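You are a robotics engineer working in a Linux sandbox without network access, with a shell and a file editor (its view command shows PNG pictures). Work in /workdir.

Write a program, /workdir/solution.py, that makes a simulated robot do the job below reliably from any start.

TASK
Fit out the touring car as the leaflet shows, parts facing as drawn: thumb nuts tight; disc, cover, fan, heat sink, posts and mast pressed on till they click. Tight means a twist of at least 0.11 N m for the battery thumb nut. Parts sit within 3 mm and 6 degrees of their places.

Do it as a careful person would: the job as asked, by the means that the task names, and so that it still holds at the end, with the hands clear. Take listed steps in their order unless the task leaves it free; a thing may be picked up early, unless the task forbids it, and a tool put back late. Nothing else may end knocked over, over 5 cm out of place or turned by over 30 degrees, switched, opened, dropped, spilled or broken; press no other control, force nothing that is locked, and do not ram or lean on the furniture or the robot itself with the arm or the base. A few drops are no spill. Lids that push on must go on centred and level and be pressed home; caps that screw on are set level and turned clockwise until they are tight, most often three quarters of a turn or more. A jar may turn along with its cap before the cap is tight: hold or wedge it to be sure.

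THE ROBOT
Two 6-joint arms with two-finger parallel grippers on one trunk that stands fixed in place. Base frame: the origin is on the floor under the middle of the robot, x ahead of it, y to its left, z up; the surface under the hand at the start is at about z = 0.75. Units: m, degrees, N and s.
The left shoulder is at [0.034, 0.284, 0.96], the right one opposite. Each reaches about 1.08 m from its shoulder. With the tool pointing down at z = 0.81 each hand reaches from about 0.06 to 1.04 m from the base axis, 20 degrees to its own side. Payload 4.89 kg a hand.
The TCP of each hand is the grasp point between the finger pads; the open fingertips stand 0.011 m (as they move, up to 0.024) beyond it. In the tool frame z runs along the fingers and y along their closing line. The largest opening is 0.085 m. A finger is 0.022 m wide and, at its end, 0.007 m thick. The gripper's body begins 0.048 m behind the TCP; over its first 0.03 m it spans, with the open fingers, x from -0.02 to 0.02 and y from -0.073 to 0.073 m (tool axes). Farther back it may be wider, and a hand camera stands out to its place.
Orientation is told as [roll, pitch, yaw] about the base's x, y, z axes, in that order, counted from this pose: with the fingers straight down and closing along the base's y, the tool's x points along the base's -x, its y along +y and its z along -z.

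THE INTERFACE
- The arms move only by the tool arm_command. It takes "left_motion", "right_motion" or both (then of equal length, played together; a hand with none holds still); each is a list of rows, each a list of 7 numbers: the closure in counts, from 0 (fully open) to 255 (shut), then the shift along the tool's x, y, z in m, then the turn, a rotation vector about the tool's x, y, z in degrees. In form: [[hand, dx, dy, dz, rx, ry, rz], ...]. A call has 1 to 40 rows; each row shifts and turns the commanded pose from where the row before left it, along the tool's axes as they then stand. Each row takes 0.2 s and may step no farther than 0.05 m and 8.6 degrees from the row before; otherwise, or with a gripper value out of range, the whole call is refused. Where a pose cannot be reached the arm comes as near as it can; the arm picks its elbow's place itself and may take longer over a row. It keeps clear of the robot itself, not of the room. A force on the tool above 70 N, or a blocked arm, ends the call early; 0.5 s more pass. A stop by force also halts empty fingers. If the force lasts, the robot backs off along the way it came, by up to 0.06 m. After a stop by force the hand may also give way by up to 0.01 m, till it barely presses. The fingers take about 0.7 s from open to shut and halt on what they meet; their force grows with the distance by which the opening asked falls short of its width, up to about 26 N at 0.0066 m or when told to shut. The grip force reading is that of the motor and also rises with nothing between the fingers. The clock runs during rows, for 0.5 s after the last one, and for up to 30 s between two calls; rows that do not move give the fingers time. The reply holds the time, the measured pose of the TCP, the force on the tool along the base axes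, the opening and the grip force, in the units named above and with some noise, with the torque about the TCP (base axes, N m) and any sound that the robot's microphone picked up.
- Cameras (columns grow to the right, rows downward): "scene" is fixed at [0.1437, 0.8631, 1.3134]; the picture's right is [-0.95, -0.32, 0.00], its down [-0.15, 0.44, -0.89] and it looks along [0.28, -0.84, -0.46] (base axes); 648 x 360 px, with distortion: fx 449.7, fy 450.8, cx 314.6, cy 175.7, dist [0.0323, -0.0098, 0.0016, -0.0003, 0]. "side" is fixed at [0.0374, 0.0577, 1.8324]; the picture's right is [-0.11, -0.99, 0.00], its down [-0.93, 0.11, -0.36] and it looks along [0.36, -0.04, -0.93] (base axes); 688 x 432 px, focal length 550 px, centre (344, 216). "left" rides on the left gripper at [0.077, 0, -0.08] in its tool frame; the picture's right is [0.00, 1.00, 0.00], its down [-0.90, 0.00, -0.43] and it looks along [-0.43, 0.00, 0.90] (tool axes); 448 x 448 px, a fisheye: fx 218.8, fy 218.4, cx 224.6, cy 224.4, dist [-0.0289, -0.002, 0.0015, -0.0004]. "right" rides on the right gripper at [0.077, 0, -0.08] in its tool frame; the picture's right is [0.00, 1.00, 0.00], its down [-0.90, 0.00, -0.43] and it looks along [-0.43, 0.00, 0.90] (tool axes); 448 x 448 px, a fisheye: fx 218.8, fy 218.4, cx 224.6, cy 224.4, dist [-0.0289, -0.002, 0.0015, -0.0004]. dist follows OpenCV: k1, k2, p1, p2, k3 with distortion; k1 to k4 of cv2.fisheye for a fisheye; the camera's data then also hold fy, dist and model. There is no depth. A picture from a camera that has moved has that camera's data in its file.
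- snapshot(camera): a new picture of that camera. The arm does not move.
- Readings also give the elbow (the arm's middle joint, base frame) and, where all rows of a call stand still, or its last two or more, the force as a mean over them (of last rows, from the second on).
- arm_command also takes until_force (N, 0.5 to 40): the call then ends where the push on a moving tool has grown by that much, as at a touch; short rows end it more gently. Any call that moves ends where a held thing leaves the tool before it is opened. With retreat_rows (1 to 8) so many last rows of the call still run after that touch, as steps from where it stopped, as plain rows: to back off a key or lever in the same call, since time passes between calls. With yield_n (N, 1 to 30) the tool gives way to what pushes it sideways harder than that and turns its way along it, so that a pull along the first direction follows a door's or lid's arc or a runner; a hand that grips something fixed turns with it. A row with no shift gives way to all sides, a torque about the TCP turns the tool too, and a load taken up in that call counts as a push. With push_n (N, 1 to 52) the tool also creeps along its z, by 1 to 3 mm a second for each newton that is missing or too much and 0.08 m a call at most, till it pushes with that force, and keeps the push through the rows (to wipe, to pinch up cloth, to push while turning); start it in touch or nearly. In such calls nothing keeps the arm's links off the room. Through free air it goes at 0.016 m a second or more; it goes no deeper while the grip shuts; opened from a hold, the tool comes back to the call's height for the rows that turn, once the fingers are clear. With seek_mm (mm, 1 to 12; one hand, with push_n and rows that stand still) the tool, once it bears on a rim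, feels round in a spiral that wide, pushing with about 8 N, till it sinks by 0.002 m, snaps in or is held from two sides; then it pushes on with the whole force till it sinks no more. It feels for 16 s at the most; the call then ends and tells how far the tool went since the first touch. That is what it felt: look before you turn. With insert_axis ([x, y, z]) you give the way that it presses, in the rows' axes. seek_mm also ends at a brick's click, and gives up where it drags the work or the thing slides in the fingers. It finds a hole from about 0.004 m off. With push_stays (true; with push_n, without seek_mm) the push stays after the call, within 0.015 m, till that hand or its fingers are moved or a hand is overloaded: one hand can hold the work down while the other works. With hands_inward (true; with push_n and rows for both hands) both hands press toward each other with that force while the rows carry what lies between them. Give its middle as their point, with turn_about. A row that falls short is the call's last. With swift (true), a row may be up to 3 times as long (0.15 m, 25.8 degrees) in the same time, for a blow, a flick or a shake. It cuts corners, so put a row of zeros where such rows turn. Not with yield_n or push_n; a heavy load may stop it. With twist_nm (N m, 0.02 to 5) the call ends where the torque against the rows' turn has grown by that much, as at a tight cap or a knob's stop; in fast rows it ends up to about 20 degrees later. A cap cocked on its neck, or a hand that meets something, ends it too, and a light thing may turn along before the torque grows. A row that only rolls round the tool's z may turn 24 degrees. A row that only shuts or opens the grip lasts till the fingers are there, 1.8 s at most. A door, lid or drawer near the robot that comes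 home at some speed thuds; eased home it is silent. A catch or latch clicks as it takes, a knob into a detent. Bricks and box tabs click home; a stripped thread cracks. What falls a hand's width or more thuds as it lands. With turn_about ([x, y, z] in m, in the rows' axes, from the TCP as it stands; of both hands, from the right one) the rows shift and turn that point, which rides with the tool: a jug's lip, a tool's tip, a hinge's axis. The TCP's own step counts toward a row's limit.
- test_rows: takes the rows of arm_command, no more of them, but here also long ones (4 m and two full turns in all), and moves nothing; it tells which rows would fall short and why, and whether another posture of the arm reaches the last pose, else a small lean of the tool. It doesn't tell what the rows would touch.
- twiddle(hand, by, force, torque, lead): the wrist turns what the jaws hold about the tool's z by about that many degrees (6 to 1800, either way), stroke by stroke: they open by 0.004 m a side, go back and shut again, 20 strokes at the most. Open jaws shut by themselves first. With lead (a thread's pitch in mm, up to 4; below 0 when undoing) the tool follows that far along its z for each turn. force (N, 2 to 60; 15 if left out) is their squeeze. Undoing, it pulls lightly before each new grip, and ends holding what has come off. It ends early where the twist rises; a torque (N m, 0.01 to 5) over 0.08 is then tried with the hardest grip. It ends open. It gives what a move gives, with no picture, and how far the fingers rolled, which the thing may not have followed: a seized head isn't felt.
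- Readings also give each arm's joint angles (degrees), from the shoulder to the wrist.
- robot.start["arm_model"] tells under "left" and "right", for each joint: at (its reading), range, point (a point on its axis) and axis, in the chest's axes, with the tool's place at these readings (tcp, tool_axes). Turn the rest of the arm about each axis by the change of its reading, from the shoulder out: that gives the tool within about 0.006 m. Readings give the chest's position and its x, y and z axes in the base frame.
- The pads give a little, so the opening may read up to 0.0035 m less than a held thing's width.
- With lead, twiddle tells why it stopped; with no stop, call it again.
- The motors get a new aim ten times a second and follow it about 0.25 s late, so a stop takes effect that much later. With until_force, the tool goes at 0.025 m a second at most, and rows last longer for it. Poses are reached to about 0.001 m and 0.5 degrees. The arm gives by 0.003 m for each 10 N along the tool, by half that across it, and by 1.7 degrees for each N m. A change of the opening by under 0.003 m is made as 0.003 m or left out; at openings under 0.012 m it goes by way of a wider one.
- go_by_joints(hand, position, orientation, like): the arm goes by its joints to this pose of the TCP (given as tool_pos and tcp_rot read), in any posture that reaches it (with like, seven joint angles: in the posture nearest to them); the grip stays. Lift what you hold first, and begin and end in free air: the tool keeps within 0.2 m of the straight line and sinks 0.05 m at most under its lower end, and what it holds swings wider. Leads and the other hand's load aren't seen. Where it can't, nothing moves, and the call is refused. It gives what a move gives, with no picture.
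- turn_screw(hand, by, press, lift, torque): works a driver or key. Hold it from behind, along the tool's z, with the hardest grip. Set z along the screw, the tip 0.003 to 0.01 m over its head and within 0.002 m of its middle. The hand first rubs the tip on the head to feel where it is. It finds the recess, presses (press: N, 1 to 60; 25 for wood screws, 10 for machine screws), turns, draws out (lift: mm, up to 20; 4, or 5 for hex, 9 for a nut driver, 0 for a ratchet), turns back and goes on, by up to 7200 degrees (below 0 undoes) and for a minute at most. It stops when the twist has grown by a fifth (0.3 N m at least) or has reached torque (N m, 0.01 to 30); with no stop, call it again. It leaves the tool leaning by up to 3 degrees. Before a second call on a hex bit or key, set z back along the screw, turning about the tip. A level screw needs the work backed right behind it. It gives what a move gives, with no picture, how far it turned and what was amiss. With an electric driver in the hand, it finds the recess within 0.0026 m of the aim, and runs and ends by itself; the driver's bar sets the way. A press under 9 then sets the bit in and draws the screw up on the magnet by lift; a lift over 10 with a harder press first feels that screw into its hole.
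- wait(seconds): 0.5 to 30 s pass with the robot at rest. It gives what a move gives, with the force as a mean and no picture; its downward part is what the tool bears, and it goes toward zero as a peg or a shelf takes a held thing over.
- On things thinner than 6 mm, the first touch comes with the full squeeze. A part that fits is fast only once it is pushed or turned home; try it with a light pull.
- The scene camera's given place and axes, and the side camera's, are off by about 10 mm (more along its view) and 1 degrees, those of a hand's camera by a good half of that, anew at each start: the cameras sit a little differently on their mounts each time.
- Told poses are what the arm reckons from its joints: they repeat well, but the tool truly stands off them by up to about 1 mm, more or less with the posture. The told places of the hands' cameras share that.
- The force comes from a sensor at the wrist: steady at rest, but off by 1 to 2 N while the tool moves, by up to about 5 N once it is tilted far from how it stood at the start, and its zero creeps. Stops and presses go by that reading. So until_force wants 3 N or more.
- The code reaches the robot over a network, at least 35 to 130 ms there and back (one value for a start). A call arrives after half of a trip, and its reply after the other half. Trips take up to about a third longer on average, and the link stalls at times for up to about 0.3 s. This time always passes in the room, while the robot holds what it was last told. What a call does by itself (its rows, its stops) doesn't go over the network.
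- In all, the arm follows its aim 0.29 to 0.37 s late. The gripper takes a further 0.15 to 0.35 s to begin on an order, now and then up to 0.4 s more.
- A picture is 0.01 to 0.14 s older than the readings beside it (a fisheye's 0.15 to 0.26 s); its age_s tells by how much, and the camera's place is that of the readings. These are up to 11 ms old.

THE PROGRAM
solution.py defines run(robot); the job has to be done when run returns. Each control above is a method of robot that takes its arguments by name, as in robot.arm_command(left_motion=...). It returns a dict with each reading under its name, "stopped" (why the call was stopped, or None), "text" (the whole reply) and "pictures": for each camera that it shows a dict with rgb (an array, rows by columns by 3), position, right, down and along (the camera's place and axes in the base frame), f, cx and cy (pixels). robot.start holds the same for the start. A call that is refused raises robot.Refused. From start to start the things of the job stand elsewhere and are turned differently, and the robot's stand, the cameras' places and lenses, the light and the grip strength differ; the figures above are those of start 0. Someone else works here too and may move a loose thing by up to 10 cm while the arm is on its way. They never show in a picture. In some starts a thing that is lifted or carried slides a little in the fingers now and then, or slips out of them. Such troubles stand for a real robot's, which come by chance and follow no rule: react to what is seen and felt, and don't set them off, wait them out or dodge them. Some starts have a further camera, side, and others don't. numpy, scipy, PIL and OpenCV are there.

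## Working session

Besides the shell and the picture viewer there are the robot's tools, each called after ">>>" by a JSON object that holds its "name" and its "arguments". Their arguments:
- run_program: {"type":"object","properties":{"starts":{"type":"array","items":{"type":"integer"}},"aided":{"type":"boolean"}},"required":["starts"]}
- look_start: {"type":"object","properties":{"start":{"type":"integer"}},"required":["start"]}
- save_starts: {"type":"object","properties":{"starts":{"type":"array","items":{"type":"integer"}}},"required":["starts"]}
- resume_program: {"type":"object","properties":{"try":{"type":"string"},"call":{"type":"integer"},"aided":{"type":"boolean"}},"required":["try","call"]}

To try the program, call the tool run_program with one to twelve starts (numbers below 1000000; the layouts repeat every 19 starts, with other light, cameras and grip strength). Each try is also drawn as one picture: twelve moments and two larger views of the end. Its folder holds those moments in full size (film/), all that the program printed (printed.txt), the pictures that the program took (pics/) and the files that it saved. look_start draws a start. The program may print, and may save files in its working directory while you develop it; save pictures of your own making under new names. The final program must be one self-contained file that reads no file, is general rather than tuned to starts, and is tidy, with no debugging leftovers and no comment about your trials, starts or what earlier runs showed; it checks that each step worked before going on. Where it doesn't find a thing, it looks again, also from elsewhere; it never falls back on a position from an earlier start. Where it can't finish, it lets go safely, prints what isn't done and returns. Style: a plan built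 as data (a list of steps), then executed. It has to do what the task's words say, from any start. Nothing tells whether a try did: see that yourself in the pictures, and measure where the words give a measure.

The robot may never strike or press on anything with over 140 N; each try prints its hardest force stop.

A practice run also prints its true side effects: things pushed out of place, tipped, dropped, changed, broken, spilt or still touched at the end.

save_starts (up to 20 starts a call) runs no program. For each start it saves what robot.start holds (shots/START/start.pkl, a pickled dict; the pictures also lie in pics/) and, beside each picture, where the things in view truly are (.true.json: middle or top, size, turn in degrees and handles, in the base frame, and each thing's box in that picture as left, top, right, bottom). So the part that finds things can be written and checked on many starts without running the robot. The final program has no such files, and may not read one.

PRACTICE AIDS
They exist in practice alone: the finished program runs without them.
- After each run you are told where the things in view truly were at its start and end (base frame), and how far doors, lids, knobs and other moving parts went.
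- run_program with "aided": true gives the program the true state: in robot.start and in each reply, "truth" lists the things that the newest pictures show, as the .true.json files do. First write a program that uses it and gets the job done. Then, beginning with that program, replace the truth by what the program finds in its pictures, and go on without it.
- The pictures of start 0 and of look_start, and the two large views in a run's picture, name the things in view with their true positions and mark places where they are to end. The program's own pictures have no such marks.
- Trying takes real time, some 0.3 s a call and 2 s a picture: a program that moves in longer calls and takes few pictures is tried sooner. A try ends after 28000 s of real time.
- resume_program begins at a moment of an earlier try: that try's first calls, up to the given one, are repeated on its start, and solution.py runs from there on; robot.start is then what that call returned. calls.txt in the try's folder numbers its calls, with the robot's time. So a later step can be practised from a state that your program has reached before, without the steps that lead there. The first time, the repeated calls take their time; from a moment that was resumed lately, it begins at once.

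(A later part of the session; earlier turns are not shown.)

```bash
cd /workdir && ls && wc -l src/* && cat src/20_models.py
```

```text
all2
build.py
dev
final_v7.py
pics
py
runs
shots
solution.py
src
src_v1
src_v2
src_v3
src_v4
src_v5
src_v6
src_v7
start0
tmp
   217 src/10_geometry.py
   292 src/20_models.py
   186 src/30_vision.py
   137 src/35_colour.py
   184 src/40_arm.py
   285 src/45_search.py
   261 src/50_planning.py
   324 src/52_grips.py
    86 src/55_calibration.py
   161 src/60_cell.py
   384 src/70_skills.py
  2517 total
# ---------------------------------------------------------------------------------------------
# The parts, each in a frame that is level and faces forward when the part is seated
# ---------------------------------------------------------------------------------------------

ALONG_X, ALONG_Y = turn(Y, 90), turn(X, -90)
TWO_WAYS = [SAME, turn(Z, 180)]
FOUR_WAYS = [turn(Z, angle) for angle in range(0, 360, 90)]
ANY_WAY = [turn(Z, angle) for angle in range(0, 360, 15)]
EITHER_FACE = [SAME, turn(X, 180)]


@dataclass
class Handle:
    """Two opposite patches for the pads, a width apart along the y axis of a frame."""
    frame: np.ndarray
    width: float
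    size: tuple
    round: bool = False

    @cached_property
    def points(self):
        wide, high = self.size
        x, z = np.meshgrid((spread(min(wide / 2, 16)) - 0.5) * wide, (spread(min(high / 1.5, 16)) - 0.5) * high)
        return moved(self.frame, np.c_[x.ravel(), 0 * x.ravel(), z.ravel()])


def flats(x, y, z, axes="xyz"):
    """The handles of a box, closed on along the named axes."""
    bounds = np.array([extent(x), extent(y), extent(z)], float)
    sizes, centre = np.ptp(bounds, axis=1), shift(*bounds.mean(1))
    frames = {"x": (turn(Z, 90), [1, 0, 2]), "y": (SAME, [0, 1, 2]), "z": (turn(X, 90), [0, 2, 1])}
    return [Handle(centre @ frame, sizes[b], (sizes[a], sizes[c])) for frame, (a, b, c) in map(frames.get, axes)]


def rounds(diameter, z, frame=SAME):
    """The handles of a cylinder, closed on across its axis."""
    low, high = extent(z)
    return [Handle(frame @ shift(z=(low + high) / 2) @ spin, diameter, (0, high - low), True)
            for spin in ANY_WAY[:12]]


def face(z):
    """The thin span of something printed on a face at this height."""
    return z, z + np.sign(z) * 0.05


def stadium(paint, width, span, z, frame=SAME):
    centre = (span - width) / 2
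    return slab(paint, arc(0, centre, width / 2, 0, 180, 8) + arc(0, -centre, width / 2, 180, 360, 8), z, frame)


def rim(paint, x, y, wall, z, frame=SAME):
    """Four walls round an opening of x by y."""
    return ([box(paint, (side * x / 2, side * (x / 2 + wall)), y + 2 * wall, z, frame) for side in (1, -1)]
            + [box(paint, x, (side * y / 2, side * (y / 2 + wall)), z, frame) for side in (1, -1)])


@dataclass(eq=False)
class Kind:
    """A kind of part: its shape, the paints that give it away, the turns that keep its shape, and its handles.

    Where it may not be fitted in all of these turns, fits lists those in which it may. A twin is a turn that
    keeps its outline and colours but not its shape. Its weight is in newtons.
    """
    name: str
    prisms: list
    marks: tuple
    turns: list
    handles: list
    fits: list = None
    twin: np.ndarray = None
    lettering: tuple = ()
    weight: float = 0.5

    def __post_init__(self):
        self.fits = self.fits or self.turns

    @cached_property
    def solid(self):
        return Solid(self.prisms)

    @cached_property
    def axis(self):
        """The axis of a round part."""
        return unit(rotation_vector(self.turns[2])) if len(self.turns) >= len(ANY_WAY) else None


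MOTOR = Kind(
    "motor",
    [rod("ivory", 34.5, (17.5, 25), ALONG_Y), rod("steel", 36, (8.5, 17.5), ALONG_Y),
     rod("teal", 36, (-17.3, 8.5), ALONG_Y), rod("steel", 36, (-25, -17.3), ALONG_Y),
     rod("steel", 3, (-29.5, -25), ALONG_Y), rod("brass", 10.5, (-35, -29.5), ALONG_Y)],
    ("teal",), [turn(Y, angle) for angle in range(0, 360, 15)],
    rounds(36, (-25, 17), ALONG_Y) + flats(12, (-35, 25), 12, "y"),
    fits=[SAME], lettering=((-68, -60), (-51, -33), (-23, 71)), weight=2)
CONTROLLER = Kind(
    "speed controller",
    [box("yellow", 34, 32, (-10.5, 4.3)), box("black", 32, 30.5, (4.3, 7.5))]
    + rim("black", 26.4, 26.4, 2.4, (7.5, 10.5)),
    ("yellow",), TWO_WAYS, flats(34, 32, (-10.5, 4.3), "xy") + flats(32, 30, 21, "z"))
RECEIVER = Kind(
    "receiver",
    [box("cream", 30, 22, 16), box("green", 25, 17.5, face(8))],
    ("green", "cream"), TWO_WAYS, flats(30, 22, 16))
SERVO = Kind(
    "servo",
    [box("black", 40, 20, (-20.5, -12.5)), box("ruby", 40, 20, (-12.5, 4.3)), box("black", 40, 20, (4.3, 12.3)),
     rod("black", 15.5, (12.3, 15.3), shift(9.8)), rod("brass", 5, (15.3, 20.5), shift(9.8))],
    ("ruby",), [SAME], flats(40, 20, (-20.5, 12.3), "xy"))
HEAT_SINK = Kind(
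    "heat sink",
    [box("purple", 6.2, 26, (18.4, 20.8), shift(z=-17) @ turn(Y, angle)) for angle in (-51, -34, -17, 0, 17, 34, 51)]
    + [box("purple", 1.4, 26, (np.sqrt(20 ** 2 - x ** 2) - 17, 8), shift(x)) for x in range(-14, 15, 4)]
    + [box("purple", (side * 16.2, side * 18.5), 26, (-7.8, 8)) for side in (1, -1)],
    ("purple",), TWO_WAYS, flats(37, 26, 16, "x") + flats(37, 26, (-2, 8), "y"))
FAN = Kind(
    "fan",
    [box("black", 25, 25, 11), rod("amber", 22, face(5.5)), rod("black", 9.6, face(5.55))],
    ("amber", "black"), FOUR_WAYS, flats(25, 25, 11))
COVER = Kind(
    "cover",
    [box("blue", 37, 29, (4, 6.5))] + rim("blue", 31.4, 23.4, 2.8, (-6.5, 4)),
    ("blue",), TWO_WAYS, flats(37, 29, 13), twin=turn(X, 180))
DISC = Kind(
    "disc",
    [rod("white", 20, 9), rod("shade", 6, face(-4.5))],
    ("white",), ANY_WAY, rounds(20, 9) + flats(15, 15, 9, "z"))
FOAM = Kind(
    "foam bumper",
    [slab("foam", [(18, -25), (18, 25)] + arc(-5.6, 53.3, 12.6, 25, 180, 5) + arc(-5.6, -53.3, 12.6, 180, 335, 5),
          18)]
    + [rod("shade", 7, face(z), shift(-7.6, y)) for y in (30, -30) for z in (9, -9)],
    ("foam",), EITHER_FACE, flats(36, 50, 18, "xz"))
TRANSPONDER = Kind(
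    "transponder",
    [box("coral", 17, 24, 12), box("white", 14, 14, face(6))],
    ("coral",), TWO_WAYS, flats(17, 24, 12))
BATTERY = Kind(
    "battery",
    [box("black", 96, 47, 25), box("teal", 80, 36.4, face(12.5)), box("white", (3.8, 37.3), 29, face(12.55))],
    ("teal",), [SAME], flats(96, 47, 25, "yz"), weight=2.5)
PLATE = Kind(
    "bumper plate",
    [stadium("orange", 18, 78, (-6, -3.2)), box("orange", 6.6, 27, (-3.2, 6))]
    + [rod("shade", 7.3, (-6.05, -3.15), shift(0, y)) for y in (30, -30)],
    ("orange",), TWO_WAYS,
    flats(6.6, 27, (-3.2, 6), "xy") + flats(18, 60, (-6, -3.2), "x")
    + flats(18, (15, 39), (-6, -3.2), "z") + flats(18, (-39, -15), (-6, -3.2), "z"))
STRAP = Kind(
    "strap",
    [stadium("red", 18, 138, (-6, -3.2), turn(Z, 90)), box("red", 55.5, 7, (-3.2, 6))]
    + [rod("shade", 5.5, (-6.05, -3.15), shift(x)) for x in (60, -60)],
    ("red",), TWO_WAYS,
    flats(55.5, 7, (-3.2, 6), "yx") + flats(120, 18, (-6, -3.2), "y")
    + flats((29, 55), 18, (-6, -3.2), "z") + flats((-55, -29), 18, (-6, -3.2), "z"))
MAST = Kind(
    "mast",
    [rod("black", 11.5, (-42.5, -27)), rod("green", 3, (-27, 35.5)), rod("black", 4.6, (35.5, 42.5))],
    ("green",), ANY_WAY, rounds(11.5, (-42.5, -27)) + rounds(3.4, (-27, -12)))
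NUT = Kind(
    "thumb nut",
    [rod("brass", 16, 11), rod("shade", 5, 11.1)],
    ("brass",), [spin @ flip for spin in ANY_WAY for flip in EITHER_FACE], rounds(16, 11) + flats(12, 12, 11, "z"),
    fits=ANY_WAY)
POST = Kind(
    "post",
    [rod("white", 13, (-23, -8)), rod("white", 7, (-8, 23)), rod("white", 14, (10.3, 12.4)),
     rod("shade", 7.5, face(-23))],
    ("white",), ANY_WAY, rounds(13, (-23, -8)) + rounds(7, (12.4, 23)) + flats(8, 8, 46, "z"))


# ---------------------------------------------------------------------------------------------
# The car and its bench, in the car's frame: x forward, y left, z up from the board it stands on
# ---------------------------------------------------------------------------------------------

TABLE_TOP, DECK_TOP, WALL_X = -16.0, 29.0, -660.0
BOARD = (-399, 399), (-106, 202)
MAT = (-115, 335), (-276, 223)
TABLE = (-660, 660), (-600, 263)
# Each bay's middle, the length and width of the part that it takes, and the top of its walls.
BAYS = [(85, -36, 17, 24, 33), (0, -33, 96, 47, 36), (72, 36, 40, 20, 41), (21, 36, 30, 22, 36),
        (-25, 36, 34, 32, 35), (-73, 32, 36, 50, 40)]
BAY_PLAY, BAY_WALL = 1.4, 3.0


def mirrored(half):
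    """A whole outline from its left half."""
    return half + [(x, -y) for x, y in half[::-1]]


def car_prisms():
    prisms = [box("stand", 174, 126, (0, DECK_TOP)), box("stand", (-156, 190), 30, (0, 26)),
              box("stand", (170, 190), 66, (0, 26)),
              box("dark", 200, 116, (26, DECK_TOP)), box("dark", (-156, 170), 46, (26, DECK_TOP)),
              slab("dark", mirrored([(196, 42), (192, 51), (182, 52), (167, 38)]), (26, DECK_TOP)),
              box("dark", (-158, -139), 72, (72, 75.5)),
              rod("blue", 5, 220, shift(0, 3, 34.3) @ ALONG_X), rod("steel", 4.5, (DECK_TOP, 38.8), shift(-87, -49))]
    for x, y, long, wide, top in BAYS:
        prisms += rim("steel", long + BAY_PLAY, wide + BAY_PLAY, BAY_WALL, (DECK_TOP, top), shift(x, y))
    for side in (1, -1):
        prisms += [rod("steel", 6.4, (DECK_TOP, 60), shift(184, side * 30)),
                   rod("steel", 6.4, (75.5, 85.2), shift(-150, side * 28)),
                   rod("blue", 8.5, (DECK_TOP, 54), shift(side * 60, -33)),
                   rod("steel", 4.5, (54, 68), shift(side * 60, -33)),
                   box("dark", (side * 110, side * 145), 36, (DECK_TOP, 64)),
                   box("dark", (side * 134, side * 139), 76, (64, 89.3)),
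                   slab("dark", mirrored([(147, 20), (135, 69), (108, 69)]), (26, 38), turn(Z, 90 - 90 * side)),
                   box("dark", (side * 120, side * 138), 138, (38, 67))]
        for end in (1, -1):
            prisms += [box("stand", (end * 99, end * 106), (side * 26, side * 44), (0, DECK_TOP)),
                       rod("dark", 63, (side * 69, side * 93), shift(end * 128, 0, 50.3) @ ALONG_Y),
                       rod("dark", 15, 54, shift(end * 124, side * 42, 62) @ turn((side * 20, -end * 14, 0)))]
    return prisms


CAR = Solid(car_prisms(), step=2)
FIXTURES = Solid(rim("cream", 37.4, 51.4, BAY_WALL, (0, 6), shift(-254, -51))
                 + [rod("cream", 6, (0, 5), shift(x, y)) for x in (265, 345) for y in (123, 173)])
BIN = Solid([box("white", (420, 690), (-355, 11), (TABLE_TOP, 80)), box("teal", (445, 670), (-335, -10), (80, 110))],
            step=6)
LEAFLET = Solid([box("white", 420, (0, 297), (-3, 0), shift(z=1) @ turn(Z, 180) @ turn(X, 61)),
                 box("white", 420, (-194, -4), (-3, 0))], step=6)
WALL = Solid([box("white", (WALL_X - 1, WALL_X), (-600, 400), (TABLE_TOP, 400))], step=10)
BOARD_TOP = Solid([box("board", *BOARD, (-0.1, 0))], step=6)
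BAY_TOPS = Solid(
    [box(paint, long + BAY_PLAY + grow, wide + BAY_PLAY + grow, (top - 0.1, top + lift), shift(x, y))
     for x, y, long, wide, top in BAYS for paint, grow, lift in (("steel", 2 * BAY_WALL, 0), ("dark", 0, 0.02))],
    step=3)
WHEELS = Solid([prism for prism in CAR.prisms if prism.corners[..., 2].max() > 62])


def within(points, bounds, margin=0.0):
    (x0, x1), (y0, y1) = bounds
    x, y = points[..., 0], points[..., 1]
    return (x > x0 + margin) & (x < x1 - margin) & (y > y0 + margin) & (y < y1 - margin)


def ground(points):
    """The height of the board or the table under these points."""
    return np.where(within(points, BOARD), 0.0, TABLE_TOP)


# ---------------------------------------------------------------------------------------------
# The hand, in its tool frame
# ---------------------------------------------------------------------------------------------

WIDE_OPEN, PAD_WIDTH, PAD_LENGTH = 85.0, 22.0, 37.5


def counts_for(opening):
    return float(np.interp(opening, [0, 13.2, 28.2, 52.3, 85.1], [255, 215, 170, 100, 0]))


def fingertip(opening):
    """How far the fingertips stand beyond the grasp point at this opening."""
    return np.sqrt(57.5 ** 2 - (opening / 2 - 5.7) ** 2) - 33.2


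def hand_blocks(narrow, wide):
    """The hand between two openings as blocks that run back from a front.

    Each row holds the bounds in x, the bounds in the distance from the middle along y, the front
    along z, and the room that the block needs beyond the usual margin.
    """
    inner, outer, tip = narrow / 2, wide / 2, fingertip(narrow)
    return np.array([(-11, 11, inner, outer + 7, tip, 0),
                     (-7.5, 7.5, inner, outer + 13.6, tip - 4, 0),
                     (-18, 18, inner + 1, outer + 24, tip - 37, 0),
                     (-15, 15, inner + 1, outer + 34, tip - 44, 0),
                     (-15, 15, inner + 1, min(outer + 39, 74), tip - 55, 0.5),
                     (-20, 20, 0, max(outer + 33, 64), -48, 1.5),
                     (-40, 40, 0, 45, -78, 4),
                     (-52, 52, 0, 52, -135, 6),
                     (-53, 96, 0, 17, -75, 4)])


@lru_cache(maxsize=None)
def finger_pads(opening):
    tip = fingertip(opening)
    outline = arc(6.2, tip - 4.5, 4.5, 0, 90, 4) + arc(-6.8, tip - 4.5, 4.5, 90, 180, 4)
    outline += [(-11.3, tip - PAD_LENGTH), (10.7, tip - PAD_LENGTH)]
    return Solid([slab("dark", outline, (side * (opening / 2 + 0.15), side * (opening / 2 + 6.8)), turn(X, 90))
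                  for side in (1, -1)])


@lru_cache(maxsize=None)
def hand_solid(opening):
    """What of the hand can stand in its camera's way."""
    return Solid([box("dark", (x0 - 0.5, x1 + 0.5), (side * near, side * (far + 0.5)), (-110, front + 0.5))
                  for x0, x1, near, far, front, _ in hand_blocks(opening, opening)[:7] for side in (1, -1)])
```

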